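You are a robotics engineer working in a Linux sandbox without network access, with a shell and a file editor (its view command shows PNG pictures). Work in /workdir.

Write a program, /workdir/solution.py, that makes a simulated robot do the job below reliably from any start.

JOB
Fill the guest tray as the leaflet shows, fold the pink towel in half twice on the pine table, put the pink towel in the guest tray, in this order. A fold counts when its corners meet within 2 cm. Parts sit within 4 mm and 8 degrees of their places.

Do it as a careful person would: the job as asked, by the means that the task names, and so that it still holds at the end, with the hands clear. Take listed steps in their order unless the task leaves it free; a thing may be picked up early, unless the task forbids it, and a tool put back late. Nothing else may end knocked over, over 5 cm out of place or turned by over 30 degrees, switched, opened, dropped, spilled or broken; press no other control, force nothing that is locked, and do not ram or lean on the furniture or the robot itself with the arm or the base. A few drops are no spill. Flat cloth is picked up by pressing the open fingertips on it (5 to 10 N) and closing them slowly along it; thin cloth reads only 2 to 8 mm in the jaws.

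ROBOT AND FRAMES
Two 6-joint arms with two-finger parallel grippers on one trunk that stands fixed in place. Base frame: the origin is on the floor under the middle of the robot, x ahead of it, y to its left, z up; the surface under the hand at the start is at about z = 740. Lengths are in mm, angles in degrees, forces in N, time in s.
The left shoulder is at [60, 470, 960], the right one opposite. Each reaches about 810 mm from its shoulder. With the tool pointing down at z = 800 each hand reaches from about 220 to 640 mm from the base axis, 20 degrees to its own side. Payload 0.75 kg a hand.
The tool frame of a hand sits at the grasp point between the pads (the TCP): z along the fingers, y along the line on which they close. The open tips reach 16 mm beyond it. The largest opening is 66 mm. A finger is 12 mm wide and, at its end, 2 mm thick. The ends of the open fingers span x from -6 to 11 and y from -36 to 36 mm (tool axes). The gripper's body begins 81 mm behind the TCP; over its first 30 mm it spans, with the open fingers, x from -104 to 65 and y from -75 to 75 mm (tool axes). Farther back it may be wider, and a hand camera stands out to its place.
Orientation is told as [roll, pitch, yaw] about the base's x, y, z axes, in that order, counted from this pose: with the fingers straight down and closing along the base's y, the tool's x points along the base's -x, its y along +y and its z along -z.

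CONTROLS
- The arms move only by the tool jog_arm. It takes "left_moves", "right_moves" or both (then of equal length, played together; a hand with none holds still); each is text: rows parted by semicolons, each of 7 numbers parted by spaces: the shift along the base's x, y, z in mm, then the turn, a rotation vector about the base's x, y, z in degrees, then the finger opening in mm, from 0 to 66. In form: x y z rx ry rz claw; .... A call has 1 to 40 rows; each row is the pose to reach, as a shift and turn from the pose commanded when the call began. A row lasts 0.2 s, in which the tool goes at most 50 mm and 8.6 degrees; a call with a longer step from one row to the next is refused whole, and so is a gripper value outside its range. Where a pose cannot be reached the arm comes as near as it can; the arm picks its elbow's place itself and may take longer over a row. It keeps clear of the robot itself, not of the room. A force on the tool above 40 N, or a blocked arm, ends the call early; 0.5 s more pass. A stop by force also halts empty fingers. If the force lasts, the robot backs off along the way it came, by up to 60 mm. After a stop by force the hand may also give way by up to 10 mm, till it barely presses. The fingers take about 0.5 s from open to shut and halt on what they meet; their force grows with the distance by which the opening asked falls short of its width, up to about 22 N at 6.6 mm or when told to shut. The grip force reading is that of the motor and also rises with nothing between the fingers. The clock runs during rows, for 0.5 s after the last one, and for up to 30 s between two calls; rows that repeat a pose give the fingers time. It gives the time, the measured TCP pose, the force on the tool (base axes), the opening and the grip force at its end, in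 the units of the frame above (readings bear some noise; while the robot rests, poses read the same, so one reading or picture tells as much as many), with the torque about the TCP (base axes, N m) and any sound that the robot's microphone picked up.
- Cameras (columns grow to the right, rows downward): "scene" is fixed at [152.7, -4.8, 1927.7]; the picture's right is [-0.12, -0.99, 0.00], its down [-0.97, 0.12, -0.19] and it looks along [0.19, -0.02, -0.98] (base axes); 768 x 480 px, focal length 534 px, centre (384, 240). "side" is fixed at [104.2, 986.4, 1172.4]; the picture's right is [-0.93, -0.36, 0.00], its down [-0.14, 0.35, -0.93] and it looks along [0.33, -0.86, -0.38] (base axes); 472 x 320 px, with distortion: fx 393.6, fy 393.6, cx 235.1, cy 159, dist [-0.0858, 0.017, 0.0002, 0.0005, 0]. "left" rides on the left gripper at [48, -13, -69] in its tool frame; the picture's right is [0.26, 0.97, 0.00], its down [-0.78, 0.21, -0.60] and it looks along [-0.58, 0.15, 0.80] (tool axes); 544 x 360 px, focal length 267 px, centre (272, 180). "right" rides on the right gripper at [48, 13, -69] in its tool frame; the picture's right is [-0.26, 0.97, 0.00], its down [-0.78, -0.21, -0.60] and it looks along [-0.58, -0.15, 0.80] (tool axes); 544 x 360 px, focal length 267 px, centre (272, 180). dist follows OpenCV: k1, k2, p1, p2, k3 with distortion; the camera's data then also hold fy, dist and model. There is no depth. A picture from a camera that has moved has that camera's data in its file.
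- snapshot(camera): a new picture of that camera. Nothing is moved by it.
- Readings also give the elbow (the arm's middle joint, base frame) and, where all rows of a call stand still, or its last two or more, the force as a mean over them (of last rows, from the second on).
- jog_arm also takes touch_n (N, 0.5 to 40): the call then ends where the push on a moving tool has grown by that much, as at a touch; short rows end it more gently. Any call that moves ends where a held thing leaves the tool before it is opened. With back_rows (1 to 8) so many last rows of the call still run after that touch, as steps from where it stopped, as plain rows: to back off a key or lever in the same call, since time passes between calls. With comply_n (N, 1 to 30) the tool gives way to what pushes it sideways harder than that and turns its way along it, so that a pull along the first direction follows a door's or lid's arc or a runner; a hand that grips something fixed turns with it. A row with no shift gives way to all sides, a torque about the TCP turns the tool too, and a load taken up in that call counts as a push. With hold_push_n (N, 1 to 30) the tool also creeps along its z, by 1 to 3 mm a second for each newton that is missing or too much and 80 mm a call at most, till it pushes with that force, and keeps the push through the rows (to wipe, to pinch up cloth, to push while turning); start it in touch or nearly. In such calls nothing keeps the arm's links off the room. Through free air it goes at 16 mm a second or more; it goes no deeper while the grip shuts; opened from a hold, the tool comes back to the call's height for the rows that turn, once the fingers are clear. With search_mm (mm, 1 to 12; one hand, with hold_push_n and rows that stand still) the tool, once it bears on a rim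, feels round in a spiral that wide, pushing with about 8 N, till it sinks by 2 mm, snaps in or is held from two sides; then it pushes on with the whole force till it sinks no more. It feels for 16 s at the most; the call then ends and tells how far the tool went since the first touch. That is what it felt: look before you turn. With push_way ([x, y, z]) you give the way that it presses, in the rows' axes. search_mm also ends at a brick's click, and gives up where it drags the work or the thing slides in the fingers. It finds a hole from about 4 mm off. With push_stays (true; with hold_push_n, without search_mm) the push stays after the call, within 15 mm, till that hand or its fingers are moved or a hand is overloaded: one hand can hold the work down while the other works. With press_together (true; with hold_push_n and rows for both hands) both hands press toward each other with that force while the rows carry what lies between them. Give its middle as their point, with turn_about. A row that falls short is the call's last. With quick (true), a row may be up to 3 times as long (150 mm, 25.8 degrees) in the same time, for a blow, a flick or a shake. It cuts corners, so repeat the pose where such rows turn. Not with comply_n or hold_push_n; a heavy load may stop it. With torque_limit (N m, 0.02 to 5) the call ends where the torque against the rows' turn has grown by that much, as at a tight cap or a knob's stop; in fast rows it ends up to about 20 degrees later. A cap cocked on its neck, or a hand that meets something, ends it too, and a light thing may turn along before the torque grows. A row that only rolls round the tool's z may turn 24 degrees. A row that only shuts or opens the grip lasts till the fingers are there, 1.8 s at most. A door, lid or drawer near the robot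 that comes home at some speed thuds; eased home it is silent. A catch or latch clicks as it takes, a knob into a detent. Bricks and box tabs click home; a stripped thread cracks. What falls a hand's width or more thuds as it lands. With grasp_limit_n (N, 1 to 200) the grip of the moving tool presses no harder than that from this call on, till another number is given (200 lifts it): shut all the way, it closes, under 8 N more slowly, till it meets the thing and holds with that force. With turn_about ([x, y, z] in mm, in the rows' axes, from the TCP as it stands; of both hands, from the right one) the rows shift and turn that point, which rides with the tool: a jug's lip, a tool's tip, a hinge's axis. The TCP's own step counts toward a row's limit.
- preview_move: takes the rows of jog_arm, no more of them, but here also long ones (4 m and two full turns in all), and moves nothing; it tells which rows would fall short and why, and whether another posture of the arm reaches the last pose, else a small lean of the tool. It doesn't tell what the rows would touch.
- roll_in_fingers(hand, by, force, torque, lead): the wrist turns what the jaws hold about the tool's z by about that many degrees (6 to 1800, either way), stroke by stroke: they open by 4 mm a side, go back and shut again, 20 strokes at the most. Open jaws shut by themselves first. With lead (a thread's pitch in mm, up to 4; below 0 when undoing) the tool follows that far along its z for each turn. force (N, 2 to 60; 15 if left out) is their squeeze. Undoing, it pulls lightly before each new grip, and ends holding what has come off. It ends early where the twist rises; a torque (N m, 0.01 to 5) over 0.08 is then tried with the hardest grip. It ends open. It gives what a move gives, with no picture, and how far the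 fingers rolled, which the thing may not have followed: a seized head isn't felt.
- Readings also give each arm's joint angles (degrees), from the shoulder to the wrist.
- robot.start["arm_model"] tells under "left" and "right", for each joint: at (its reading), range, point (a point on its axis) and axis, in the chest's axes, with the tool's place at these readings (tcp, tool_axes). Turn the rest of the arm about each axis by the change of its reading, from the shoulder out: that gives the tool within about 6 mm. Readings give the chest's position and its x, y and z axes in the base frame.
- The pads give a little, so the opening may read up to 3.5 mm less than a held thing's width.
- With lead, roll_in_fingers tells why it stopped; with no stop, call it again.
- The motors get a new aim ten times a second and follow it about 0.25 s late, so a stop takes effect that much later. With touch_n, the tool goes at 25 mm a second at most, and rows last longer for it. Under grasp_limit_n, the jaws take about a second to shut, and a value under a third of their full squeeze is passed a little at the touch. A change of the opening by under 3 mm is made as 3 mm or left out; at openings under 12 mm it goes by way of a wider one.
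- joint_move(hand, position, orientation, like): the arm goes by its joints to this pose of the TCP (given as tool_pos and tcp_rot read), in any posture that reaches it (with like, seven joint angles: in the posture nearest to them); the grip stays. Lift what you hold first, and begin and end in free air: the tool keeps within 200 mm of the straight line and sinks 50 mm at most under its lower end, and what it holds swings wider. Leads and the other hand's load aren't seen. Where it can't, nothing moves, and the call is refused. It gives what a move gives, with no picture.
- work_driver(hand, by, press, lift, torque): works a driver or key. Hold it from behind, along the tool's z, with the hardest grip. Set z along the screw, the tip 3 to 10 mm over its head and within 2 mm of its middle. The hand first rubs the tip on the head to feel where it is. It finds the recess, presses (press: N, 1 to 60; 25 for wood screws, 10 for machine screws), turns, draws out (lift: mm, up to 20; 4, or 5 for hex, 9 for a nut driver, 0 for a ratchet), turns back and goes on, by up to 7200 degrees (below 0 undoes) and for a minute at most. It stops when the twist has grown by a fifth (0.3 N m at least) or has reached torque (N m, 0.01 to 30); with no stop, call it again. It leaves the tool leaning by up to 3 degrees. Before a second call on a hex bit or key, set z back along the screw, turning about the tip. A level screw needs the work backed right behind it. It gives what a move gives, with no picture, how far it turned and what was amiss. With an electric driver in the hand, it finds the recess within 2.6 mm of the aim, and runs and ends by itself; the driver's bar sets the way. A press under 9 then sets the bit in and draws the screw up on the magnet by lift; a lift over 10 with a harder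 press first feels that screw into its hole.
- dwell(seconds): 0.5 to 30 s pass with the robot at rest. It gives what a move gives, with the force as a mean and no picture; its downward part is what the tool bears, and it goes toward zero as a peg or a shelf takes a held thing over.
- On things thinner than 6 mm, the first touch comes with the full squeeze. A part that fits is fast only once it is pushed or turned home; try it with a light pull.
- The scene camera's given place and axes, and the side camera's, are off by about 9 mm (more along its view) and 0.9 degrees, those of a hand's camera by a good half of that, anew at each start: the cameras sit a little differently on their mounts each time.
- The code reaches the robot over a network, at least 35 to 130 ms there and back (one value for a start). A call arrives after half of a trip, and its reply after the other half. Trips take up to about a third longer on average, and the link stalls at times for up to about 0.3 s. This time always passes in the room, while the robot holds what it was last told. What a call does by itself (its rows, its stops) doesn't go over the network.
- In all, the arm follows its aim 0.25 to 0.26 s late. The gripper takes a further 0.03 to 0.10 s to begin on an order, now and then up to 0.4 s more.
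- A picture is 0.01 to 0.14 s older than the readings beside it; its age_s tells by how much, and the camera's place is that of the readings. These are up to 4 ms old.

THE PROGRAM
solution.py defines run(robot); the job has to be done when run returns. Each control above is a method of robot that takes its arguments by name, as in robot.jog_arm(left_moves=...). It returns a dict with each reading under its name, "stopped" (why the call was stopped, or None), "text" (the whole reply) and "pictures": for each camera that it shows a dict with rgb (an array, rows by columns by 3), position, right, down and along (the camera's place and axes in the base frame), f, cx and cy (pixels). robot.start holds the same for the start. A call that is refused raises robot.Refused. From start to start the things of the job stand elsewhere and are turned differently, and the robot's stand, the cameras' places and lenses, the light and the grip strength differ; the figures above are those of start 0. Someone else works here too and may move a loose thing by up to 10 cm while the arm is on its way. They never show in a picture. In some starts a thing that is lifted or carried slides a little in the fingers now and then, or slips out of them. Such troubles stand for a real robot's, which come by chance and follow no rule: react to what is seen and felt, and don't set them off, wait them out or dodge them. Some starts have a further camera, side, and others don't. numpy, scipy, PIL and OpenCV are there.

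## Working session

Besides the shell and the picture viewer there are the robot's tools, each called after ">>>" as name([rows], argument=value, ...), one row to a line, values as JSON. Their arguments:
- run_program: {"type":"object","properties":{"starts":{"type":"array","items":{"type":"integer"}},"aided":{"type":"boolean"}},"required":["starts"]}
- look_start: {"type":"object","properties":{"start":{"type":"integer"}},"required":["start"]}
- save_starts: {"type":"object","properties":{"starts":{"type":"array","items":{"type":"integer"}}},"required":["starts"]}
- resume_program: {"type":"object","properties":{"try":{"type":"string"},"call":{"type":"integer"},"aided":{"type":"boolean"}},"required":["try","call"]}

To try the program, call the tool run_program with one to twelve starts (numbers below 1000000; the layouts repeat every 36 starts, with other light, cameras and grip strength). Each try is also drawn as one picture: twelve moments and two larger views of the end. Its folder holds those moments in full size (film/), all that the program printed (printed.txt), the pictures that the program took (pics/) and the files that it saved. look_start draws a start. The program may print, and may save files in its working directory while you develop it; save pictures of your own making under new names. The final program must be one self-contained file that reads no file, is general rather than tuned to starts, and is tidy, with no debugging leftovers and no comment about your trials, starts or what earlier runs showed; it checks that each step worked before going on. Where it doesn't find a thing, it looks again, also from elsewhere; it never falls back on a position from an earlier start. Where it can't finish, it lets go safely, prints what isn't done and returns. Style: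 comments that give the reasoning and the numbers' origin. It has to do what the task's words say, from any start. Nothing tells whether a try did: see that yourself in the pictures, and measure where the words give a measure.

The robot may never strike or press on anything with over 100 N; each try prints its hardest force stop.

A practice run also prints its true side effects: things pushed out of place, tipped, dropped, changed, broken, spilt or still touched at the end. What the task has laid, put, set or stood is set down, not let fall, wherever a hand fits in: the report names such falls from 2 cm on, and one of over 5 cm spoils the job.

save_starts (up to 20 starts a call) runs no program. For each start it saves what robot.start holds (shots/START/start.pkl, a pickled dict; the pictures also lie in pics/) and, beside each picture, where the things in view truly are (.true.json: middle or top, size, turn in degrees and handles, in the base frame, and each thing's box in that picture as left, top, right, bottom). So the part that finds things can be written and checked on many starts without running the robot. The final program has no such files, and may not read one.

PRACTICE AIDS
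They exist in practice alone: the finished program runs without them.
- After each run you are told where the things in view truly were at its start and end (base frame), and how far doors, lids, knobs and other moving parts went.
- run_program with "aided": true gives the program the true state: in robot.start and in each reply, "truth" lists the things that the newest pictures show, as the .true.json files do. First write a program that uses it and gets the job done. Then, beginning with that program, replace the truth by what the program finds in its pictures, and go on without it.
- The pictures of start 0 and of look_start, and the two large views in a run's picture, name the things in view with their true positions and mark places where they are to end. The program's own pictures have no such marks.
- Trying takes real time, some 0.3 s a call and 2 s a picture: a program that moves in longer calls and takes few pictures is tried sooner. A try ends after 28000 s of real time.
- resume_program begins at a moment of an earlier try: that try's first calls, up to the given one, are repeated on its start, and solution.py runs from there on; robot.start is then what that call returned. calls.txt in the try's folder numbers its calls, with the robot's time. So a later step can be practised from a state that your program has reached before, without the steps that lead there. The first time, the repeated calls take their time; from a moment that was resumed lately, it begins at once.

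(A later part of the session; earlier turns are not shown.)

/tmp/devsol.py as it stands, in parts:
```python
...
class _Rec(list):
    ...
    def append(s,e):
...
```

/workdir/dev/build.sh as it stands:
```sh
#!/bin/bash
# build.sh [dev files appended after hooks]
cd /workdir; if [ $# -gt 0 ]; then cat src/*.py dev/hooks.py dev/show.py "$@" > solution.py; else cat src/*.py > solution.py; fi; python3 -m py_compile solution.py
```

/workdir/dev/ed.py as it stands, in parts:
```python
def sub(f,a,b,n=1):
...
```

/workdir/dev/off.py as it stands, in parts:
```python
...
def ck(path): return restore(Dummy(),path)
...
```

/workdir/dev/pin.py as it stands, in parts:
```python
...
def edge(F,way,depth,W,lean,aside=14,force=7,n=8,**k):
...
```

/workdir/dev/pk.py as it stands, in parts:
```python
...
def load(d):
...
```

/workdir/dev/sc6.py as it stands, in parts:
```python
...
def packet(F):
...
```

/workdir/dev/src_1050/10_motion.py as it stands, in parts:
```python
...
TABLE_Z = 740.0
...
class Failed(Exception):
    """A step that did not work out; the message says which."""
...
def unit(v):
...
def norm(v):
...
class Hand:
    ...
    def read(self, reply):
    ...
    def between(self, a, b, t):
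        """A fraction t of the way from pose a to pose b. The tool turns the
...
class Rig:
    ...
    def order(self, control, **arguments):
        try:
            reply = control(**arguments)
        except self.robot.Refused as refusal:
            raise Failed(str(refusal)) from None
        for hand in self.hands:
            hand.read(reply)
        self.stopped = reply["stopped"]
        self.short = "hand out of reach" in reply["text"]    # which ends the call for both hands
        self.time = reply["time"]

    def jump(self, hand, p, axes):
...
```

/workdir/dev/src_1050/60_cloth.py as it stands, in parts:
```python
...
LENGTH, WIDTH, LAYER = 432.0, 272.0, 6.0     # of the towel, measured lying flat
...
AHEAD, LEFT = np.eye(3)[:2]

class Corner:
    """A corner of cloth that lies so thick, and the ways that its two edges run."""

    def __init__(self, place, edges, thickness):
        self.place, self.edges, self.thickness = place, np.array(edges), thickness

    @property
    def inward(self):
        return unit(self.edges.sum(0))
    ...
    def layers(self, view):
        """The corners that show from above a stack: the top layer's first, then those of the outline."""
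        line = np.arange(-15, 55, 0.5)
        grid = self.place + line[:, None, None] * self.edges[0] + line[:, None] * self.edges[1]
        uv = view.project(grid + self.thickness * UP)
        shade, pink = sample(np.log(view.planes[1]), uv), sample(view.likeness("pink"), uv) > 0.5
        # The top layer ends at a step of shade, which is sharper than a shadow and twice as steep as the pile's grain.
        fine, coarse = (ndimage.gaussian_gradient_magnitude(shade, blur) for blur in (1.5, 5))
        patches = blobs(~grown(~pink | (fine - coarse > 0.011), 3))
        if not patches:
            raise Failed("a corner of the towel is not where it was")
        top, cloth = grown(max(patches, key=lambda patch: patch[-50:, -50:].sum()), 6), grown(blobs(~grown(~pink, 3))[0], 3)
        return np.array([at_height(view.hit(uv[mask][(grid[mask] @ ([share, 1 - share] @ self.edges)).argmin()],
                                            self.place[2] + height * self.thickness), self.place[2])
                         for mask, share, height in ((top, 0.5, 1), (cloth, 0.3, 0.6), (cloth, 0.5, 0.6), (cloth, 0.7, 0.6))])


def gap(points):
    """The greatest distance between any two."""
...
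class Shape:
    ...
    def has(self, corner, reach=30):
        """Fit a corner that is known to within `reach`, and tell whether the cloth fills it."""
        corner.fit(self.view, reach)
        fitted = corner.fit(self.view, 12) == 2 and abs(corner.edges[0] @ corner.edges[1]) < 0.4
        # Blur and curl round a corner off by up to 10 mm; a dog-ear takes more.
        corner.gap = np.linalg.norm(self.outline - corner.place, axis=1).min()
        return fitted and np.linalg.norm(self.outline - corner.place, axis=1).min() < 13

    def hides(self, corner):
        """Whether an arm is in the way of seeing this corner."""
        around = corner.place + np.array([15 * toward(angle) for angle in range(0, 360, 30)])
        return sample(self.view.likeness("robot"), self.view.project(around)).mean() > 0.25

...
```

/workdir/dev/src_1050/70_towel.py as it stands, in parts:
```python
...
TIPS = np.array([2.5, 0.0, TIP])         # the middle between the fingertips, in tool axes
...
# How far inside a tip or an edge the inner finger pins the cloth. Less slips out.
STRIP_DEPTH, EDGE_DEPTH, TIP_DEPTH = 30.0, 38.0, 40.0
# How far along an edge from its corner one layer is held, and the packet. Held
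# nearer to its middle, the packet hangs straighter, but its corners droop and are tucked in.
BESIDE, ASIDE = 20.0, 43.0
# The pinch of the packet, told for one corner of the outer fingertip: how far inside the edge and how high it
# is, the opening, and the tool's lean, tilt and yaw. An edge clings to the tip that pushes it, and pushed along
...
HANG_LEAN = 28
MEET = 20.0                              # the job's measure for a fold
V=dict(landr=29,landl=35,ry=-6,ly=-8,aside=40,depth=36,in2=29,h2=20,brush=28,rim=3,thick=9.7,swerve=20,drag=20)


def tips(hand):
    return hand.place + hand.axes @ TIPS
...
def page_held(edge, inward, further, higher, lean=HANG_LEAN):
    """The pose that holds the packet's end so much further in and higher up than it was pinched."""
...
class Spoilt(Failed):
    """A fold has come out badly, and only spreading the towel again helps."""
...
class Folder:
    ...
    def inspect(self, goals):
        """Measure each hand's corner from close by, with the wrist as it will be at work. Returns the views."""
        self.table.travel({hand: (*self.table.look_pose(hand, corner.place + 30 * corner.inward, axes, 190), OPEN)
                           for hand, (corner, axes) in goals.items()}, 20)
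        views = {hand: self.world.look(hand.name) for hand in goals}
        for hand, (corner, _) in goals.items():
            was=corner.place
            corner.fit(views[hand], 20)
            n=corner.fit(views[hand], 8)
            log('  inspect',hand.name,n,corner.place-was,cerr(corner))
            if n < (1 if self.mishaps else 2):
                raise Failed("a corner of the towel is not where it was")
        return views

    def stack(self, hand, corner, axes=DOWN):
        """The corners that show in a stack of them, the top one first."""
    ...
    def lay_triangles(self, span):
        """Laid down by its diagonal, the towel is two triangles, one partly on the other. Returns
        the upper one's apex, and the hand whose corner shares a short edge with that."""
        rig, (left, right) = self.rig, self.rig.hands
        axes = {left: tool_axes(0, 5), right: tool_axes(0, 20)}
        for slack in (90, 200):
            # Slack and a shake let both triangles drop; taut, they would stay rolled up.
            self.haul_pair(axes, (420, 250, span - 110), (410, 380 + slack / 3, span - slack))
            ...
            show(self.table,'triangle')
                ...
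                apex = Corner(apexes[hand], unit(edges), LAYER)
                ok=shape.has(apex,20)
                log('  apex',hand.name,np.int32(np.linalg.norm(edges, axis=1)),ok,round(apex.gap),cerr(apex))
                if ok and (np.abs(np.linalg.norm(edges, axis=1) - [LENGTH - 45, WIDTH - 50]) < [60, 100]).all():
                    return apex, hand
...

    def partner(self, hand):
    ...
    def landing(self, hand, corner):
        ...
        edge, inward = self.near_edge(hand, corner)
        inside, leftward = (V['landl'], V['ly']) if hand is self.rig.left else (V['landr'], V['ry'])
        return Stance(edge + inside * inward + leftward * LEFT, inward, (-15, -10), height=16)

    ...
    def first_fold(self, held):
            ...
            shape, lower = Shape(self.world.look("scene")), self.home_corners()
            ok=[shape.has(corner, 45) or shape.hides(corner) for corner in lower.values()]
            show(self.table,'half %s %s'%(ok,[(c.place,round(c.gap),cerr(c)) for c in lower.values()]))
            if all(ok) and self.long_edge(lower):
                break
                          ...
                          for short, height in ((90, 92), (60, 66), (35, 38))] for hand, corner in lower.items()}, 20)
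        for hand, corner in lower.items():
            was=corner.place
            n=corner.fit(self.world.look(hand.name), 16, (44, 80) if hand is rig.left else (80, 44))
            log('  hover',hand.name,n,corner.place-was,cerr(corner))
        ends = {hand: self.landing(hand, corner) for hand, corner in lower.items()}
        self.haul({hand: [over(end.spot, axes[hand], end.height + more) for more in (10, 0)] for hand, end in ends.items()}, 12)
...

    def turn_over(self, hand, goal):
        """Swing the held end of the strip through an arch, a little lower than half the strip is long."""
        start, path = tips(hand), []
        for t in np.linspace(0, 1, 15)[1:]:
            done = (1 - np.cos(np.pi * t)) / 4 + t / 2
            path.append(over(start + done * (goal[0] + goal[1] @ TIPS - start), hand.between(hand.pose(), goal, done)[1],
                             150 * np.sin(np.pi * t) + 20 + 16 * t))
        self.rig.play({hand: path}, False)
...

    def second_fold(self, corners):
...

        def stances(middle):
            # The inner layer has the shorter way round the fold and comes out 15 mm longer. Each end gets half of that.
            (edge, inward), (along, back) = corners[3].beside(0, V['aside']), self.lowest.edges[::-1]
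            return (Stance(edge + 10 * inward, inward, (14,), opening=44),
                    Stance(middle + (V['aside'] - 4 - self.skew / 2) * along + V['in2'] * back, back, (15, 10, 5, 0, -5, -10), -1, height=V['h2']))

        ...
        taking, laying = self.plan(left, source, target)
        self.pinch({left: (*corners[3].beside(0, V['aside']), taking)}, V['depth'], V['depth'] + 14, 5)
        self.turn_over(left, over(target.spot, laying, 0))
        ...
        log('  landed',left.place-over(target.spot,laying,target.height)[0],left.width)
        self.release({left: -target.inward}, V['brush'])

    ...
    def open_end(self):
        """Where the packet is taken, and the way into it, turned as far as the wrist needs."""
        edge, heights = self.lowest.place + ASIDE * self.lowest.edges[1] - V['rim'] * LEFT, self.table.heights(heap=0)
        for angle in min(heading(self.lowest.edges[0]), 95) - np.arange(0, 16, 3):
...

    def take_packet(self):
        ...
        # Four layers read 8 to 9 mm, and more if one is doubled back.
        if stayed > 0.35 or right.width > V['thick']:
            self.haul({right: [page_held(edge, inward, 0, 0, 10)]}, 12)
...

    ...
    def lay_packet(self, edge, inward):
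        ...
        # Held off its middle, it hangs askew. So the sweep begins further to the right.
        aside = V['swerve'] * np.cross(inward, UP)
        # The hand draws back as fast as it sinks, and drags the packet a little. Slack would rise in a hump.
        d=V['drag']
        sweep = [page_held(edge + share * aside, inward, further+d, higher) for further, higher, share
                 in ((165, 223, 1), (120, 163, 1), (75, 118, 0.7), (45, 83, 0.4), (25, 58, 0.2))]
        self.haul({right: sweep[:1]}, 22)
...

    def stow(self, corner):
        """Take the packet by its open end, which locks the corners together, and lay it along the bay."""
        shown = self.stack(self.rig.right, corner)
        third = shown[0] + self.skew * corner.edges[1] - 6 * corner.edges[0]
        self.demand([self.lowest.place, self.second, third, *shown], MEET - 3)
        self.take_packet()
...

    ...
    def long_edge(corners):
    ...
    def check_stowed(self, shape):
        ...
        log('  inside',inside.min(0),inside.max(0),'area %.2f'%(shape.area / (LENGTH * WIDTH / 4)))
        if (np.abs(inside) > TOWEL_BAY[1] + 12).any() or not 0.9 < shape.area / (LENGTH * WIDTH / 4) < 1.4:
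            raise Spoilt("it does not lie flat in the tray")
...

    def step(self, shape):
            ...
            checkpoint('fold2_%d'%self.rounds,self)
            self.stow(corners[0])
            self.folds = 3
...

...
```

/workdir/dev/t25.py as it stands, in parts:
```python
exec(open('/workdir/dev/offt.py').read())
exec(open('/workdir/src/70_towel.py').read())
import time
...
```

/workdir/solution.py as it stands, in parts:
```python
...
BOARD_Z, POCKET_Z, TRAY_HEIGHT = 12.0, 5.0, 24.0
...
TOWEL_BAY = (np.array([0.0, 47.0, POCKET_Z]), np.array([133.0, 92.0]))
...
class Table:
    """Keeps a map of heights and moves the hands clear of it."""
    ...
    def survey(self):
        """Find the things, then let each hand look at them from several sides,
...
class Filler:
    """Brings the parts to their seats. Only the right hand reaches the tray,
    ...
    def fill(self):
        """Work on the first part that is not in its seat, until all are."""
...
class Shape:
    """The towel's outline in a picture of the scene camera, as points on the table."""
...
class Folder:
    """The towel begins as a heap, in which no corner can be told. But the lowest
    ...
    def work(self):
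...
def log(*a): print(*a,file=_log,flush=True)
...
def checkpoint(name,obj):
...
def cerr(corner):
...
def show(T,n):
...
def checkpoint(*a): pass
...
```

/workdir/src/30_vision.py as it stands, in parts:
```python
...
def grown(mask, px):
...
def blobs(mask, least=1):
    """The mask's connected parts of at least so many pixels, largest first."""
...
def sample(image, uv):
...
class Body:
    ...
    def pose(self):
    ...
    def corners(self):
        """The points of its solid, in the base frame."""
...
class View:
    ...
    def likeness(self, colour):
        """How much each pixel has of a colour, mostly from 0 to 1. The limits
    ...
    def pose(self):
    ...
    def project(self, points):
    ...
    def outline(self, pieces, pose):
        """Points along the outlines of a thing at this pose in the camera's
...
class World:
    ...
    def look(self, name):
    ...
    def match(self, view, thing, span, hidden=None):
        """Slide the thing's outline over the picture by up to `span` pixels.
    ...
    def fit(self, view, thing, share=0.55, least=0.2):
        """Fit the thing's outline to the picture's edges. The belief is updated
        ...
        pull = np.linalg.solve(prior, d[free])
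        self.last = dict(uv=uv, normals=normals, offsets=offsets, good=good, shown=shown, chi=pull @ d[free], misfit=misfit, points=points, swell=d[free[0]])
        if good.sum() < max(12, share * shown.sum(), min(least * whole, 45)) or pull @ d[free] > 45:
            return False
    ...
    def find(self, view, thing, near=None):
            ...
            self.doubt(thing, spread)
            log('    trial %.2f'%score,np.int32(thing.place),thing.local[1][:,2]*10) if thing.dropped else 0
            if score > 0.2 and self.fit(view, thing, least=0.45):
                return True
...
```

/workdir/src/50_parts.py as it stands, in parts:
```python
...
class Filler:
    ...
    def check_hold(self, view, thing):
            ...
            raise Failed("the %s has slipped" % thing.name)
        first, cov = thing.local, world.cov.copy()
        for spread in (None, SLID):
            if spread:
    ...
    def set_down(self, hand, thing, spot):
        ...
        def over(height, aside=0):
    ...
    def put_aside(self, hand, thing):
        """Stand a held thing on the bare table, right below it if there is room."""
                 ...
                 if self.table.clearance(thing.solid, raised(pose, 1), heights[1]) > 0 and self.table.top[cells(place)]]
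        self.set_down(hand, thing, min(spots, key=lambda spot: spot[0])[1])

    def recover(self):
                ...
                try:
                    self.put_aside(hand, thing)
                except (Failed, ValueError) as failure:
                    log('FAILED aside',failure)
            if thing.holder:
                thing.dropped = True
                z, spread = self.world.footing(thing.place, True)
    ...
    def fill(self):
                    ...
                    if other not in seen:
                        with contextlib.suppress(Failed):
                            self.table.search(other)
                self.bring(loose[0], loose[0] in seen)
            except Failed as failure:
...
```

```bash
cd /workdir; cat src/20_shapes.py src/40_table.py; cat dev/exp35.py; cat dev/ed.py
```

```text
# --------------------------------------------------------------------------
# The things' shapes, in mm, each about the middle of its foot
# --------------------------------------------------------------------------

def ring(z, half_x, half_y=None, corner=None):
    """Points round a level circle, or round a rectangle with rounded corners."""
    half_y = half_x if half_y is None else half_y
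    corner = half_x if corner is None else corner
    a = np.radians(np.arange(5.625, 360, 11.25))
    return np.stack([np.sign(np.cos(a)) * (half_x - corner) + corner * np.cos(a),
                     np.sign(np.sin(a)) * (half_y - corner) + corner * np.sin(a), np.full(len(a), z)], 1)


class Piece:
    """A convex piece of a thing, whose outline shows as an edge of `colour`.
    The points `cut` close it where the thing goes on, so no edge is sought there."""

    def __init__(self, colour, points, cut=()):
        self.colour = colour
        self.points = np.vstack([*points, *cut])
        self.cut = np.arange(len(self.points)) >= sum(map(len, points))

    def beyond(self, normal, offset):
        """What is left of it beyond a plane, or None."""
        depth = self.points @ normal - offset
        if depth.min() >= 0 or depth.max() <= 0:
            return self if depth.min() >= 0 else None
        kept, lost = depth > 0, depth <= 0
        t = (depth[kept, None] / (depth[kept, None] - depth[lost]))[..., None]
        crossings = (self.points[kept, None] * (1 - t) + self.points[lost] * t).reshape(-1, 3)
        return Piece(self.colour, [self.points[kept & ~self.cut]], [self.points[kept & self.cut], crossings])


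def bottle(colour):
    # The white label hides the colour below z = 38.
    return [Piece(colour, [ring(56, 15), ring(64, 10.5)], [ring(38, 15)]),
            Piece(colour, [ring(78, 10.5), ring(79, 9.7)], [ring(64, 10.5)])]


def finger_section(side, width, back):
    """The corners of a finger's cross-section so far back from its tip, in
    tool axes. It is a wedge; the slopes come from its outline at five openings."""
    return np.array([[x, side * (width / 2 + y), TIP - back]
                     for x in (-2.5 - 0.365 * back, 7.5 + 0.193 * back) for y in (0.1 * back, 1.6 + 0.447 * back)])


def finger_pair(width):
    return [Piece("dark", [finger_section(side, width, 0)], [finger_section(side, width, 30)]) for side in (-1, 1)]


# The tray's pockets: middle, then half sizes and corner radius. They are cut into a board at z = 12.
BOARD_Z, POCKET_Z, TRAY_HEIGHT = 12.0, 5.0, 24.0
TRAY_HALF = np.array([140.0, 146.0])
POCKETS = {"soap dish": ((-78.0, -95.9), (44.4, 30.1, 0.5)), "tumbler": ((89.8, -95.9), (28.5,)),
           "guest shampoo": ((11.9, -117.5), (16.5,)), "guest lotion": ((11.9, -74.4), (16.5,))}
# The two compartments inside the walls: the middle of each one's floor, and its half sizes.
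BOARD = (np.array([0.0, -95.5, BOARD_Z]), np.array([131.5, 42.0]))
TOWEL_BAY = (np.array([0.0, 47.0, POCKET_Z]), np.array([133.0, 92.0]))

SHAPES = {
    "guest tray": [Piece("dark", [ring(z, *TRAY_HALF, 0.5) for z in (0, TRAY_HEIGHT)])]
    + [Piece("dark", [ring(BOARD_Z, *size) + [*middle, 0]]) for middle, size in POCKETS.values()],
    "soap dish": [Piece("white", [ring(20, 42.5, 28, 8.6), ring(19, 43, 28.5, 9.1)], [ring(10, 42.5, 28, 8.6)])],
    "guest soap": [Piece("yellow", [ring(z, 33 - k, 20 - k, 6 - k) for z, k in ((0, 4), (1.2, 1.2), (4, 0), (20, 0), (22.8, 1.2), (24, 4))])],
    # The tumbler's lower wall mirrors the wood and is no use.
    "tumbler": [Piece("teal", [ring(87.5, 28)], [ring(65, 27.5)])],
    "guest shampoo": bottle("orange"),
    "guest lotion": bottle("purple"),
}
# Each thing as one convex solid that stands on z = 0.
SOLIDS = {name: np.vstack([piece.points for piece in pieces] + [pieces[0].points * [1, 1, 0]])
          for name, pieces in SHAPES.items()}
OBLONG = ("soap dish", "guest soap")


# --------------------------------------------------------------------------
# The table: what stands on it, and how the hands get about above it
# --------------------------------------------------------------------------

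CELL = 4.0
CORNER = np.array([120.0, -800.0])       # of the map, whose rows run along x
GROUND = np.stack(np.meshgrid(CORNER[0] + CELL * np.arange(200), CORNER[1] + CELL * np.arange(400), [TABLE_Z],
                              indexing="ij"), -1)[:, :, 0]
HEAP_HEIGHT, LEAFLET_HEIGHT = 65.0, 270.0


def cells(points):
    """The map's (row, column) under each point."""
    return tuple(np.clip(((points[..., :2] - CORNER) / CELL).round().astype(int), 0, np.array(GROUND.shape[:2]) - 1).T)


def hull_mask(rows, columns):
    mask = np.zeros(GROUND.shape[:2], np.uint8)
    return cv2.fillConvexPoly(mask, cv2.convexHull(np.stack([columns, rows], 1).astype(np.int32)), 1) > 0


def gripper_points(hand, width):
    """Points all over the gripper, in tool axes: the fingers, the underside
    of the body as the robot's description gives it, and the camera."""
    fingers = [finger_section(side, width, back) for side in (-1, 1) for back in (0, 8, 16, 25, 35, 50, 65, 80, 97)]
    body = [[x, y, -81] for x in np.linspace(-104, 65, 12) for y in np.linspace(-75, 75, 11) if abs(y) < 35 or abs(x) < 45]
    camera = np.array(list(itertools.product((-16, 0, 16), repeat=3))) + [54, -14 * hand.side, -74]
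    return np.vstack(fingers + [body, camera, ring(-120, 55)[::2], ring(-160, 50)[::2]])


class Table:
    """Keeps a map of heights and moves the hands clear of it."""

    def __init__(self, robot):
        self.rig = Rig(robot)
        self.world = World(self.rig)
        self.things = self.world.things
        self.tray = self.things["guest tray"]
        self.top = self.towel = np.zeros(GROUND.shape[:2], bool)

    def heights(self, without=(), margin=8.0, heap=HEAP_HEIGHT):
        """The height of what is in the way at each cell, widened by a margin."""
        heights = np.maximum(self.towel * heap, self.world.leaflet * LEAFLET_HEIGHT)
        for thing in self.things.values():
            if thing.local is not None and thing not in without and not thing.holder:
                own = hull_mask(*cells(thing.corners())) * (thing.corners()[:, 2].max() - TABLE_Z)
                for middle, half in (BOARD, TOWEL_BAY) if thing is self.tray else ():
                    own[hull_mask(*cells((ring(0, *half, 1) + middle) @ thing.local[1].T + thing.place))] = middle[2]
                heights = np.maximum(heights, own)
        size = 2 * int(margin / CELL) + 1
        return TABLE_Z + cv2.dilate(heights, cv2.getStructuringElement(cv2.MORPH_ELLIPSE, (size, size)))

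    def bulk(self, hand):
        """The gripper and what it holds, as points in tool axes."""
        held = [thing.solid @ thing.local[1].T + thing.local[0] for thing in self.things.values() if thing.holder is hand]
        return np.vstack([gripper_points(hand, hand.width)] + held)

    @staticmethod
    def clearance(points, pose, heights):
        points = points @ pose[1].T + pose[0]
        return (points[:, 2] - heights[cells(points)]).min()

    def route(self, hand, goal, clear, heights):
        """Three poses on one level that lead to over the goal. The level is as
        low as is safe, and a load goes round tall things, so that it falls least if it slips."""
        points, start = self.bulk(hand), hand.pose()
        half = hand.between(start, goal, 0.5)

        def through(via):
            poses = [blend(a, b, t) for a, b in ((start, via), (via, goal)) for t in np.linspace(0, 1, 25)]
            z = max(pose[0][2] + clear - self.clearance(points, pose, heights) for pose in poses)
            poses = [raised(pose, max(0, z - pose[0][2])) for pose in poses]
            awkward = sum(not hand.can_pass(*pose) for pose in poses[2:-2:3])
            return z + 0.1 * (norm(via[0] - start[0]) + norm(goal[0] - via[0])) + 1000 * awkward, [poses[0], poses[25], poses[-1]]

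        routes = [through(half)]
        if routes[0][0] > 1500 or any(thing.holder is hand for thing in self.things.values()):
            spots = GROUND[::10, ::10][ndimage.binary_erosion(self.top, iterations=8)[::10, ::10]] + (half[0][2] - TABLE_Z) * UP
            routes += [through((spot, half[1])) for spot in spots
                       if norm(spot - half[0]) < 0.6 * norm(goal[0] - start[0]) and hand.can_reach(spot, half[1])]
        return min(routes, key=lambda route: route[0])[1]

    def travel(self, goals, clear=15.0, step=40.0):
        """Bring each hand to its pose: straight up, across, and straight down."""
        heights = self.heights(margin=16)
        self.rig.move({hand: self.route(hand, goal, clear, heights) + [goal] for hand, goal in goals.items()}, step)
        self.rig.expect(goals)

    def park(self, *hands):
        """Beside the shoulders, where the arms hide nothing from the scene camera."""
        goals = {hand: (np.array([230, 630 * hand.side, 1020.0]), tool_axes(20 * hand.side))
                 for hand in hands or self.rig.hands}
        away = {hand: goal for hand, goal in goals.items() if norm(hand.place - goal[0]) > 40}
        if away:
            heights = self.heights(margin=16)
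            self.rig.move({hand: self.route(hand, goal, 40, heights) + [goal] for hand, goal in away.items()}, 48)
        for hand, goal in goals.items():
            if not hand.in_step or norm(hand.place - goal[0]) > 40 or abs(hand.q[3]) > 90:
                self.rig.jump(hand, *goal)

    def overview(self):
        """Park, and map the table from the scene camera. Returns the view."""
        self.park()
        view = self.world.scene = self.world.look("scene")
        uv = view.project(GROUND)
        wood, pink, white = ((sample(view.likeness(colour), uv) > 0.5) & view.within(uv, 0) for colour in ("wood", "pink", "white"))
        self.top = hull_mask(*np.nonzero(blobs(ndimage.binary_opening(wood, iterations=3))[0]))
        self.towel = np.any(blobs(ndimage.binary_opening(pink, iterations=2), 100) + [np.zeros_like(pink)], axis=0)
        self.world.heap = hull_mask(*np.nonzero(self.towel)) if self.towel.any() else self.towel
        # The leaflet is the one white thing on the table of over 100 square centimetres.
        sheets = blobs(ndimage.binary_opening(white & ndimage.binary_erosion(self.top, iterations=3)), 10000 / CELL ** 2)
        self.world.leaflet = hull_mask(*np.nonzero(sheets[0])) if sheets else np.zeros_like(white)
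        return view

    def look_pose(self, hand, target, tool, distance):
        """A pose with these tool axes from which the target shows just beyond the fingertips."""
        eye, axes = self.world.cameras[hand.name].local
        return target - tool @ (eye + distance * axes @ unit([0, -0.3, 1])), tool

    def follow(self, view, thing, near=None):
        """Fit a thing where it was, or else find it where it has got to. To the
        scene camera a bottle is 14 px wide, so its colour in the old place will do."""
        bottle = thing.pieces[0].colour in ("orange", "purple")
        if thing.local is not None and (self.world.fit(view, thing) or bottle and not view.hand and view.shows(thing)):
            return True
        return self.world.find(view, thing, near)

    def tour(self, first=None):
        """Views of the hands' cameras from all over the table, beginning at a place."""
        spots = [np.array([x, y, TABLE_Z]) for y in range(500, -501, -250) for x in (400, 640)]
        if first is not None:
            spots = [first] + sorted(spots, key=lambda spot: norm(spot - first))
        for spot in spots:
            hand = self.rig.left if spot[1] > 0 else self.rig.right
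            self.park(*(other for other in self.rig.hands if other is not hand))
            self.travel({hand: self.look_pose(hand, spot, tool_axes(hand.bearing(spot), 10), 340)}, 50)
            yield self.world.look(hand.name)

    def search(self, thing):
        """Look for a thing with the hands' cameras. How a dropped one lies is judged afresh."""
        look = self.world.find if thing.dropped else self.follow
        if not any(look(view, thing) for view in self.tour(thing.local and thing.place)):
            raise Failed("the %s is not to be seen" % thing.name)

    def survey(self):
        """Find the things, then let each hand look at them from several sides,
        which tells the filter the arm's errors."""
        rig, world = self.rig, self.world
        for hand in rig.hands:
            rig.jump(hand, at_height(hand.place, max(hand.place[2], 1020)), hand.axes)
        view = self.overview()
        for thing in self.things.values():
            world.find(view, thing)
        for thing in (self.tray, self.things["tumbler"]):
            if thing.local is None:
                self.search(thing)
        parts = [thing.place for thing in self.things.values() if thing is not self.tray and thing.local is not None]
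        targets = {rig.left: np.mean(parts, axis=0), rig.right: self.tray.place}
        with_fingers = set()
        for turn, tilt, distance in ((0, 0, 360), (55, 12, 340), (10, -18, 300), (-55, 10, 340), (-10, 32, 330)):
            poses = {hand: self.look_pose(hand, target, tool_axes(hand.bearing(target) + turn * hand.side, tilt), distance)
                     for hand, target in targets.items()}
            self.travel(poses, 50)
            for hand in rig.hands:
                view = world.look(hand.name)
                if hand not in with_fingers and world.find_fingers(view):
                    with_fingers.add(hand)
                for thing in self.things.values():
                    if thing.local is not None:
                        world.fit(view, thing, least=0.35)
        if len(with_fingers) < 2:
            raise Failed("a hand's camera does not show its fingers")
MEET=99
N=int(os.getcwd().split('/')[-1][:3]) if 'start' in os.getcwd() else 88
V.update(n=14,lead=0,yaw=0,H=150,quick=False,in2=29,peak=1,sway=0)
VARS={94:dict(sway=60,in2=24),95:dict(sway=22,in2=24)}
CK={192:'087_start192/ck_fold1_2'}
V.update(VARS.get(N,{}))
def turn_over(self,hand,goal):
    start,path=tips(hand),[]; way=level(goal[0]-start)
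    for t in np.linspace(0,1,V['n']+1)[1:]:
        done=(1-np.cos(np.pi*t))/4+t/2; s=np.sin(np.pi*t**V['peak'])
        axes=rot_z(V['yaw']*s)@leant(hand.between(hand.pose(),goal,done)[1],-way,V['lead']*s*s)
        path.append(over(start+done*(goal[0]+goal[1]@TIPS-start)+V['sway']*s*AHEAD,axes,V['H']*np.sin(np.pi*t)+20+16*t))
    self.rig.play({hand:path},False,**({'quick':True} if V['quick'] else {}))
    self.check(hand); film(self.table,'left')
Folder.turn_over=turn_over
def stk(F,hand,corner,axes=None):
    if corner.place[1]>200: corner.place=np.array([313.,423,740]); return np.array([corner.place+[-4,19,0]]*3+[corner.place])-[-4,19,0]*np.ones((4,1))
    return np.array([[318.,-12,740]]*4)
Folder.stack=stk
def checkpoint(*a): pass
@guarded
def run(robot):
    s=int(os.getcwd().split('start')[-1]); log('TRIAL',VARS.get(N,{}))
    F=restore(robot,'/workdir/runs/%s.pkl'%CK[s])
    F.second_fold(Shape(F.world.scene).corners(12))
    L=F.rig.left; F.rig.move({L:[raised(L.pose(),70)]},50); film(F.table,'left'); show(F.table,'END')
def sub(f,a,b,n=1):
    f='/workdir/src/'+f; s=open(f).read(); assert s.count(a)>=1,(f,a); open(f,'w').write(s.replace(a,b) if n==0 else s.replace(a,b,n))
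def between(f,a,b,new):
    f='/workdir/src/'+f; s=open(f).read(); i=s.index(a); j=s.index(b,i) if b else len(s); open(f,'w').write(s[:i]+new+s[j:])
```

```bash
cd /workdir; cp -r src dev/src_1235; cat > /tmp/ear3.py <<'E'
import pickle,numpy as np,cv2,sys
from scipy import ndimage
rows=pickle.load(open('/tmp/ears.pkl','rb')); res=[]
for b,s,st,out in rows:
    shade,pink,robot=out[0]
    inner=ndimage.distance_transform_edt(np.pad(ndimage.binary_fill_holes(ndimage.binary_closing(pink,iterations=2)),1))[1:-1,1:-1]>24
    fine,coarse=(ndimage.gaussian_gradient_magnitude(shade,x) for x in (1.5,5))
    e=(fine-coarse>0.012)&inner
    n,l,stt,_=cv2.connectedComponentsWithStats(np.uint8(e)); a=stt[1:,4]
    res.append((e.sum(),a[a>=30].sum(),a[a>=60].sum(),a.max() if len(a) else 0,b,s,st))
for r in sorted(res)[::-1][:45]: print(*r)
print(len(res))
E
python3 /tmp/ear3.py
```

```text
2069 2003 1753 1072 087 192 2
2066 1982 1935 1540 087 203 3
1998 1859 1774 944 087 185 2
1904 1811 1811 1266 087 188 2
1787 1692 1592 929 087 203 2
1682 1626 1626 954 087 198 2
1659 1534 1408 756 087 203 2
1606 1543 1543 758 087 192 2
1599 1543 1450 1286 087 206 3
1563 1543 1543 820 087 201 2
1557 1505 1452 458 087 206 2
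1535 1437 1347 899 087 192 2
1533 1387 1306 708 087 212 2
1471 1398 1285 413 087 192 2
1364 1357 1357 652 084 164 2
1272 1187 1154 582 087 212 2
1133 1095 1062 740 084 147 3
1094 984 951 705 087 192 3
1007 974 974 563 087 204 3
986 928 879 298 087 204 2
945 891 816 319 087 201 3
767 744 685 400 087 204 2
484 442 442 376 084 164 3
475 462 462 462 087 206 2
469 333 167 107 084 112 2
388 294 209 209 087 212 3
356 332 332 332 084 147 2
268 0 0 18 087 185 3
267 260 260 190 084 155 2
232 232 232 232 084 155 2
190 169 169 169 084 158 3
161 0 0 12 087 185 2
142 0 0 17 084 161 2
122 60 60 60 087 206 2
107 30 0 30 084 138 2
101 68 68 68 084 158 2
93 49 0 49 084 144 2
83 72 72 72 087 188 2
83 50 0 50 084 155 2
75 0 0 12 084 138 3
63 0 0 10 084 138 2
62 34 0 34 084 147 2
58 0 0 6 084 138 3
50 0 0 9 084 161 3
39 0 0 15 084 158 3
79
```

```bash
cd /workdir; cat > /tmp/e1.py <<'E'
exec(open('/workdir/dev/ed.py').read())
import re
# --- motion / vision / parts: dev lines marked
sub('10_motion.py','        self.time = reply["time"]\n','        self.time = reply["time"] #D\n')
sub('30_vision.py','swell=d[free[0]])\n','swell=d[free[0]]) #D\n')
sub('30_vision.py','if thing.dropped else 0\n            if score','if thing.dropped else 0 #D\n            if score')
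sub('50_parts.py','        first, cov = thing.local, world.cov.copy()\n','        cov = world.cov.copy()\n        first = thing.local #D\n')
sub('50_parts.py','''                try:
                    self.put_aside(hand, thing)
                except (Failed, ValueError) as failure:
                    log('FAILED aside',failure)
''','''                with contextlib.suppress(Failed):
                    self.put_aside(hand, thing)
''')
sub('50_parts.py','''        self.set_down(hand, thing, min(spots, key''','''        if not spots:
            raise Failed("there is no room for the %s" % thing.name)
        self.set_down(hand, thing, min(spots, key''')
sub('60_cloth.py','axis=1).min()\n        return fitted','axis=1).min() #D\n        return fitted')
# --- dog-ear detector
sub('60_cloth.py','''    def hides(self, corner):''','''    def creased(self, height):
        """Whether an edge or a hump runs across its top, which lies so high. The edges of a corner
        that is turned back cover 750 square millimetres or more; wrinkles cover 460 at most."""
        low, high = self.outline.min(0), self.outline.max(0)
        grid = np.stack(np.meshgrid(np.arange(low[0], high[0]), np.arange(low[1], high[1]), [height], indexing="ij"), -1)[:, :, 0]
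        uv = self.view.project(grid)
        pink = ndimage.binary_fill_holes(grown(sample(self.view.likeness("pink"), uv) > 0.5, 2))
        inner = ndimage.distance_transform_edt(np.pad(pink, 1))[1:-1, 1:-1] > 26
        log('  creased',sum(edge.sum() for edge in blobs(inner & (steps(sample(np.log(self.view.planes[1]), uv)) > 0.012), 30)))
        return sum(edge.sum() for edge in blobs(inner & (steps(sample(np.log(self.view.planes[1]), uv)) > 0.012), 30)) > 600

    def hides(self, corner):''')
sub('60_cloth.py','''        # The top layer ends at a step of shade, which is sharper than a shadow and twice as steep as the pile's grain.
        fine, coarse = (ndimage.gaussian_gradient_magnitude(shade, blur) for blur in (1.5, 5))
        patches = blobs(~grown(~pink | (fine - coarse > 0.011), 3))
''','''        # The top layer ends at a step of shade that is twice as steep as the pile's grain.
        patches = blobs(~grown(~pink | (steps(shade) > 0.011), 3))
''')
sub('60_cloth.py','''class Corner:''','''def steps(shade):
    """How much steeper the shade changes than it does in a soft shadow."""
    return ndimage.gaussian_gradient_magnitude(shade, 1.5) - ndimage.gaussian_gradient_magnitude(shade, 5)


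class Corner:''')
# --- towel
f='70_towel.py'
sub(f,'STRIP_DEPTH, EDGE_DEPTH, TIP_DEPTH = 30.0, 38.0, 40.0','STRIP_DEPTH, EDGE_DEPTH, TIP_DEPTH = 36.0, 38.0, 40.0')
sub(f,'''# How far along an edge from its corner one layer is held, and the packet. Held
# nearer to its middle, the packet hangs straighter, but its corners droop and are tucked in.
BESIDE, ASIDE = 20.0, 43.0
''','''# How far along an edge from its corner one layer is held, the strip, and the packet. Held nearer
# to its middle, the cloth hangs straighter, but its corners droop and are tucked in.
BESIDE, STRIP_ASIDE, ASIDE = 20.0, 40.0, 43.0
# A pinched edge unrolls when it is let go. These are the aims that make its corner fall on the one below, by
# measurement: how far inside that one and to its left for each hand in the first fold, and inside it in the second.
FIRST_AIM, SECOND_AIM = {"left": (33, -2), "right": (29, -6)}, 24
SWAY = 40.0
''')
between(f,'V=dict(','\n\n','')
sub(f,'MEET = 20.0                              # the job\'s measure for a fold\n\n\n\n','MEET = 20.0                              # the job\'s measure for a fold\n\n\n')
sub(f,"inside, leftward = (V['landl'], V['ly']) if hand is self.rig.left else (V['landr'], V['ry'])","inside, leftward = FIRST_AIM[hand.name]")
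s=open('/workdir/src/'+f).read()
for a,b in (("V['aside']","STRIP_ASIDE"),("V['in2']","SECOND_AIM"),("V['h2']","20"),("V['depth']","STRIP_DEPTH"),("V['brush']","28"),("V['rim']","3"),("V['thick']","9.7"),("V['swerve']","20")): s=s.replace(a,b)
open('/workdir/src/'+f,'w').write(s)
sub(f,'''        d=V['drag']
        sweep = [page_held(edge + share * aside, inward, further+d, higher) for further, higher, share
                 in ((165, 223, 1), (120, 163, 1), (75, 118, 0.7), (45, 83, 0.4), (25, 58, 0.2))]''','''        sweep = [page_held(edge + share * aside, inward, further, higher) for further, higher, share
                 in ((185, 223, 1), (140, 163, 1), (95, 118, 0.7), (65, 83, 0.4), (45, 58, 0.2))]''')
sub(f,'''            was=corner.place
            corner.fit(views[hand], 20)
            n=corner.fit(views[hand], 8)
            log('  inspect',hand.name,n,corner.place-was,cerr(corner))
            if n < (1 if self.mishaps else 2):''','''            was=corner.place #D
            corner.fit(views[hand], 20)
            edges = corner.fit(views[hand], 8)
            log('  inspect',hand.name,edges,corner.place-was,cerr(corner))
            if edges < (1 if self.mishaps else 2):''')
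sub(f,'''            ok=[shape.has(corner, 45) or shape.hides(corner) for corner in lower.values()]
            show(self.table,'half %s %s'%(ok,[(c.place,round(c.gap),cerr(c)) for c in lower.values()]))
            if all(ok) and self.long_edge(lower):''','''            flat = [shape.has(corner, 45) or shape.hides(corner) for corner in lower.values()]
            show(self.table,'half %s %s'%(flat,[(c.place,round(c.gap),cerr(c)) for c in lower.values()]))
            if all(flat) and self.long_edge(lower):''')
sub(f,'''                ok=shape.has(apex,20)
                log('  apex',hand.name,np.int32(np.linalg.norm(edges, axis=1)),ok,round(apex.gap),cerr(apex))
                if ok and (np.abs''','''                if shape.has(apex, 20) and (np.abs''')
sub(f,'''        for hand, corner in lower.items():
            was=corner.place
            n=corner.fit(self.world.look(hand.name), 16, (44, 80) if hand is rig.left else (80, 44))
            log('  hover',hand.name,n,corner.place-was,cerr(corner))
''','''        found = {hand: corner.fit(self.world.look(hand.name), 16, (44, 80) if hand is rig.left else (80, 44)) for hand, corner in lower.items()}
        log('  hover',list(found.values()),[cerr(c) for c in lower.values()],'len %.0f %.0f'%(gap([c.place for c in lower.values()]),gap([c.place for c in held.values()])))
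        for hand, corner in lower.items():
            # A side edge may lie outside the picture. But the lower corners are as far apart as the upper ones were.
            along = corner.place - lower[self.partner(hand)].place
            if found[hand] < found[self.partner(hand)]:
                corner.place = corner.place + (gap([other.place for other in held.values()]) - norm(along)) * unit(along)
                log('  rehover',cerr(corner))
''')
sub(f,'''        """Swing the held end of the strip through an arch, a little lower than half the strip is long."""''','''        """Swing the held end of the strip through an arch, a little lower than half the strip is long.
        The arch bows toward the strip's folded side; on a straight way, that side would be turned in."""''')
sub(f,'''            path.append(over(start + done * (goal[0] + goal[1] @ TIPS - start), hand.between(hand.pose(), goal, done)[1],
                             150 * np.sin(np.pi * t) + 20 + 16 * t))''','''            spot = start + done * (goal[0] + goal[1] @ TIPS - start) + SWAY * np.sin(np.pi * t) * AHEAD
            path.append(over(spot, hand.between(hand.pose(), goal, done)[1], 150 * np.sin(np.pi * t) + 20 + 16 * t))''')
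sub(f,'''    def stow(self, corner):
        """Take the packet by its open end, which locks the corners together, and lay it along the bay."""
''','''    def stow(self, shape, corner):
        """Take the packet by its open end, which locks the corners together, and lay it along the bay."""
        if shape.creased(TABLE_Z + 4 * LAYER):
            raise Spoilt("a corner is turned back")
''')
sub(f,'self.stow(corners[0])','self.stow(shape, corners[0])')
sub(f,'*shown], MEET - 3)','*shown], MEET)')
sub(f,'''        if (np.abs(inside) > TOWEL_BAY[1] + 12).any() or not 0.9 < shape.area / (LENGTH * WIDTH / 4) < 1.4:''','''        if ((np.abs(inside) > TOWEL_BAY[1] + 12).any() or not 0.9 < shape.area / (LENGTH * WIDTH / 4) < 1.4
                or shape.creased(TABLE_Z + POCKET_Z + 4 * LAYER)):''')
E
python3 /tmp/e1.py
cat > dev/final.py <<'E'
import re,glob
s=''.join(open(f).read() for f in sorted(glob.glob('/workdir/src/*.py')))
out=[l for l in s.split('\n') if not (l.endswith('#D') or re.match(r'\s+(log|show|stage|seen|checkpoint)\(',l))]
open('/workdir/solution.py','w').write('\n'.join(out))
E
python3 dev/final.py; python3 -m py_compile solution.py; python3 -m pyflakes solution.py 2>&1 | head; grep -n "log(\|cerr\|V\[" solution.py | grep -v np.log; wc solution.py; awk '{ if (length($0)>140) print NR": "length($0)}' solution.py
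```

```text
python3.13: No module named pyflakes
  2362  16229 129434 solution.py
420: 142
929: 143
2065: 145
2084: 143
2136: 144
2169: 145
```

```bash
cd /workdir; cat > dev/main3.py <<'E'
LIMIT=900; MEET=31.0
RNG=np.random.default_rng(int(os.getcwd().split('start')[-1])+1000*int(os.getcwd().split('/')[-1][:3])) if 'start' in os.getcwd() else None
FACTORS=dict(SECOND_AIM=(22,27),SWAY=(36,46))
_step=Folder.step; _first=Folder.first_fold
def first(F,held):
    globals().update({k:o[RNG.integers(2)] for k,o in FACTORS.items()}); log('TRIAL',{k:globals()[k] for k in FACTORS}); _first(F,held)
Folder.first_fold=first
_take=Folder.take_packet
def take(F): stack(True); log('  before',stack()); _take(F)
Folder.take_packet=take
def _lim(self,shape):
    if self.rig.time>LIMIT and (self.mishaps>2 or self.folds==0 and shape.area<0.7*LENGTH*WIDTH): raise RuntimeError('time')
    if _step(self,shape):
        show(self.table,'DONE')
        if self.rig.time>LIMIT: return True
        raise Spoilt('again')
Folder.step=_lim
@guarded
def run(robot):
    T=Table(robot); T.side='side' in robot.start['pictures']
    T.survey(); F=Filler(T); F.fill(); checkpoint('filled',T); log('FILLED',T.rig.time)
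    Folder(T).work(); F.fill(); print('done',T.rig.time)
E
bash dev/build.sh dev/main3.py; cat dev/off.py; cat > /tmp/t.py <<'E'
exec(open('/workdir/dev/off.py').read())
for d in ('087_start192','087_start185'):
    F=ck(sorted(glob.glob('runs/'+d+'/ck_fold2*'))[0]); print(Shape(F.world.scene).creased(764))
E
python3 /tmp/t.py; cat log.txt | tail -3; python3 - <<'E'
import ast,builtins
src=open('/workdir/solution.py').read(); t=ast.parse(src)
names={n.id for n in ast.walk(t) if isinstance(n,ast.Name) and isinstance(n.ctx,ast.Store)}|{n.name for n in ast.walk(t) if isinstance(n,(ast.FunctionDef,ast.ClassDef))}|{a.arg for n in ast.walk(t) if isinstance(n,ast.arguments) for a in n.args+n.kwonlyargs+[x for x in (n.vararg,n.kwarg) if x]}|{(a.asname or a.name) for n in ast.walk(t) if isinstance(n,(ast.Import,ast.ImportFrom)) for a in n.names}|set(dir(builtins))|{n.name for n in ast.walk(t) if isinstance(n,ast.ExceptHandler)}
print({n.id for n in ast.walk(t) if isinstance(n,ast.Name)}-names)
E
grep -n "steps" src/*.py
```

```text
# offline helper: load the dev build and checkpoints
import os,sys,glob,re,types
os.environ['LOGFILE']='/dev/null'
os.system('cd /workdir; cat src/*.py dev/hooks.py dev/show.py > /tmp/devsol.py')
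exec(compile(open('/tmp/devsol.py').read(),'/tmp/devsol.py','exec'))
sys.path.insert(0,'/workdir/dev'); from pk import load
class Dummy: Refused=RuntimeError; start={}
def ck(path): return restore(Dummy(),path)
def view_of(F,r):
    h=F.world.cameras[r['cam']].holder
    if h: h.q=r['q'].copy(); h.width=r['width']
    return F.world.take_in(r['cam'],r['pic'])
def tc(r):
    for t in r['truth'] or []:
        if t['name']=='pink towel' and 'own_corners' in t: return np.array(t['own_corners'])
True
True
set()
src/10_motion.py:346:        to relax, give it up. The gripper leaves out steps of under 3 mm."""
src/50_parts.py:408:        its hollow side the shade changes in steps. Turns the belief the right way round."""
src/50_parts.py:409:        steps, down, size = {}, self.lower_edge(dish), dish.solid.max(0)
src/50_parts.py:422:                steps[side] = np.median(np.abs(shade[:, 2:] - shade[:, :-2]).max(1))
src/50_parts.py:423:        log('   faces',steps)
src/50_parts.py:425:        if steps.get(-1, 0.33) > steps.get(1, 0.33):
src/60_cloth.py:12:def steps(shade):
src/60_cloth.py:77:        patches = blobs(~grown(~pink | (steps(shade) > 0.011), 3))
src/60_cloth.py:156:        log('  creased',sum(edge.sum() for edge in blobs(inner & (steps(sample(np.log(self.view.planes[1]), uv)) > 0.012), 30)))
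src/60_cloth.py:157:        return sum(edge.sum() for edge in blobs(inner & (steps(sample(np.log(self.view.planes[1]), uv)) > 0.012), 30)) > 600
cat: log.txt: No such file or directory
```

```bash
cd /workdir; sed -i 's/\bsteps(/sharpness(/g' src/60_cloth.py; bash dev/build.sh dev/main3.py; grep -c sharpness solution.py
```

```text
4
```

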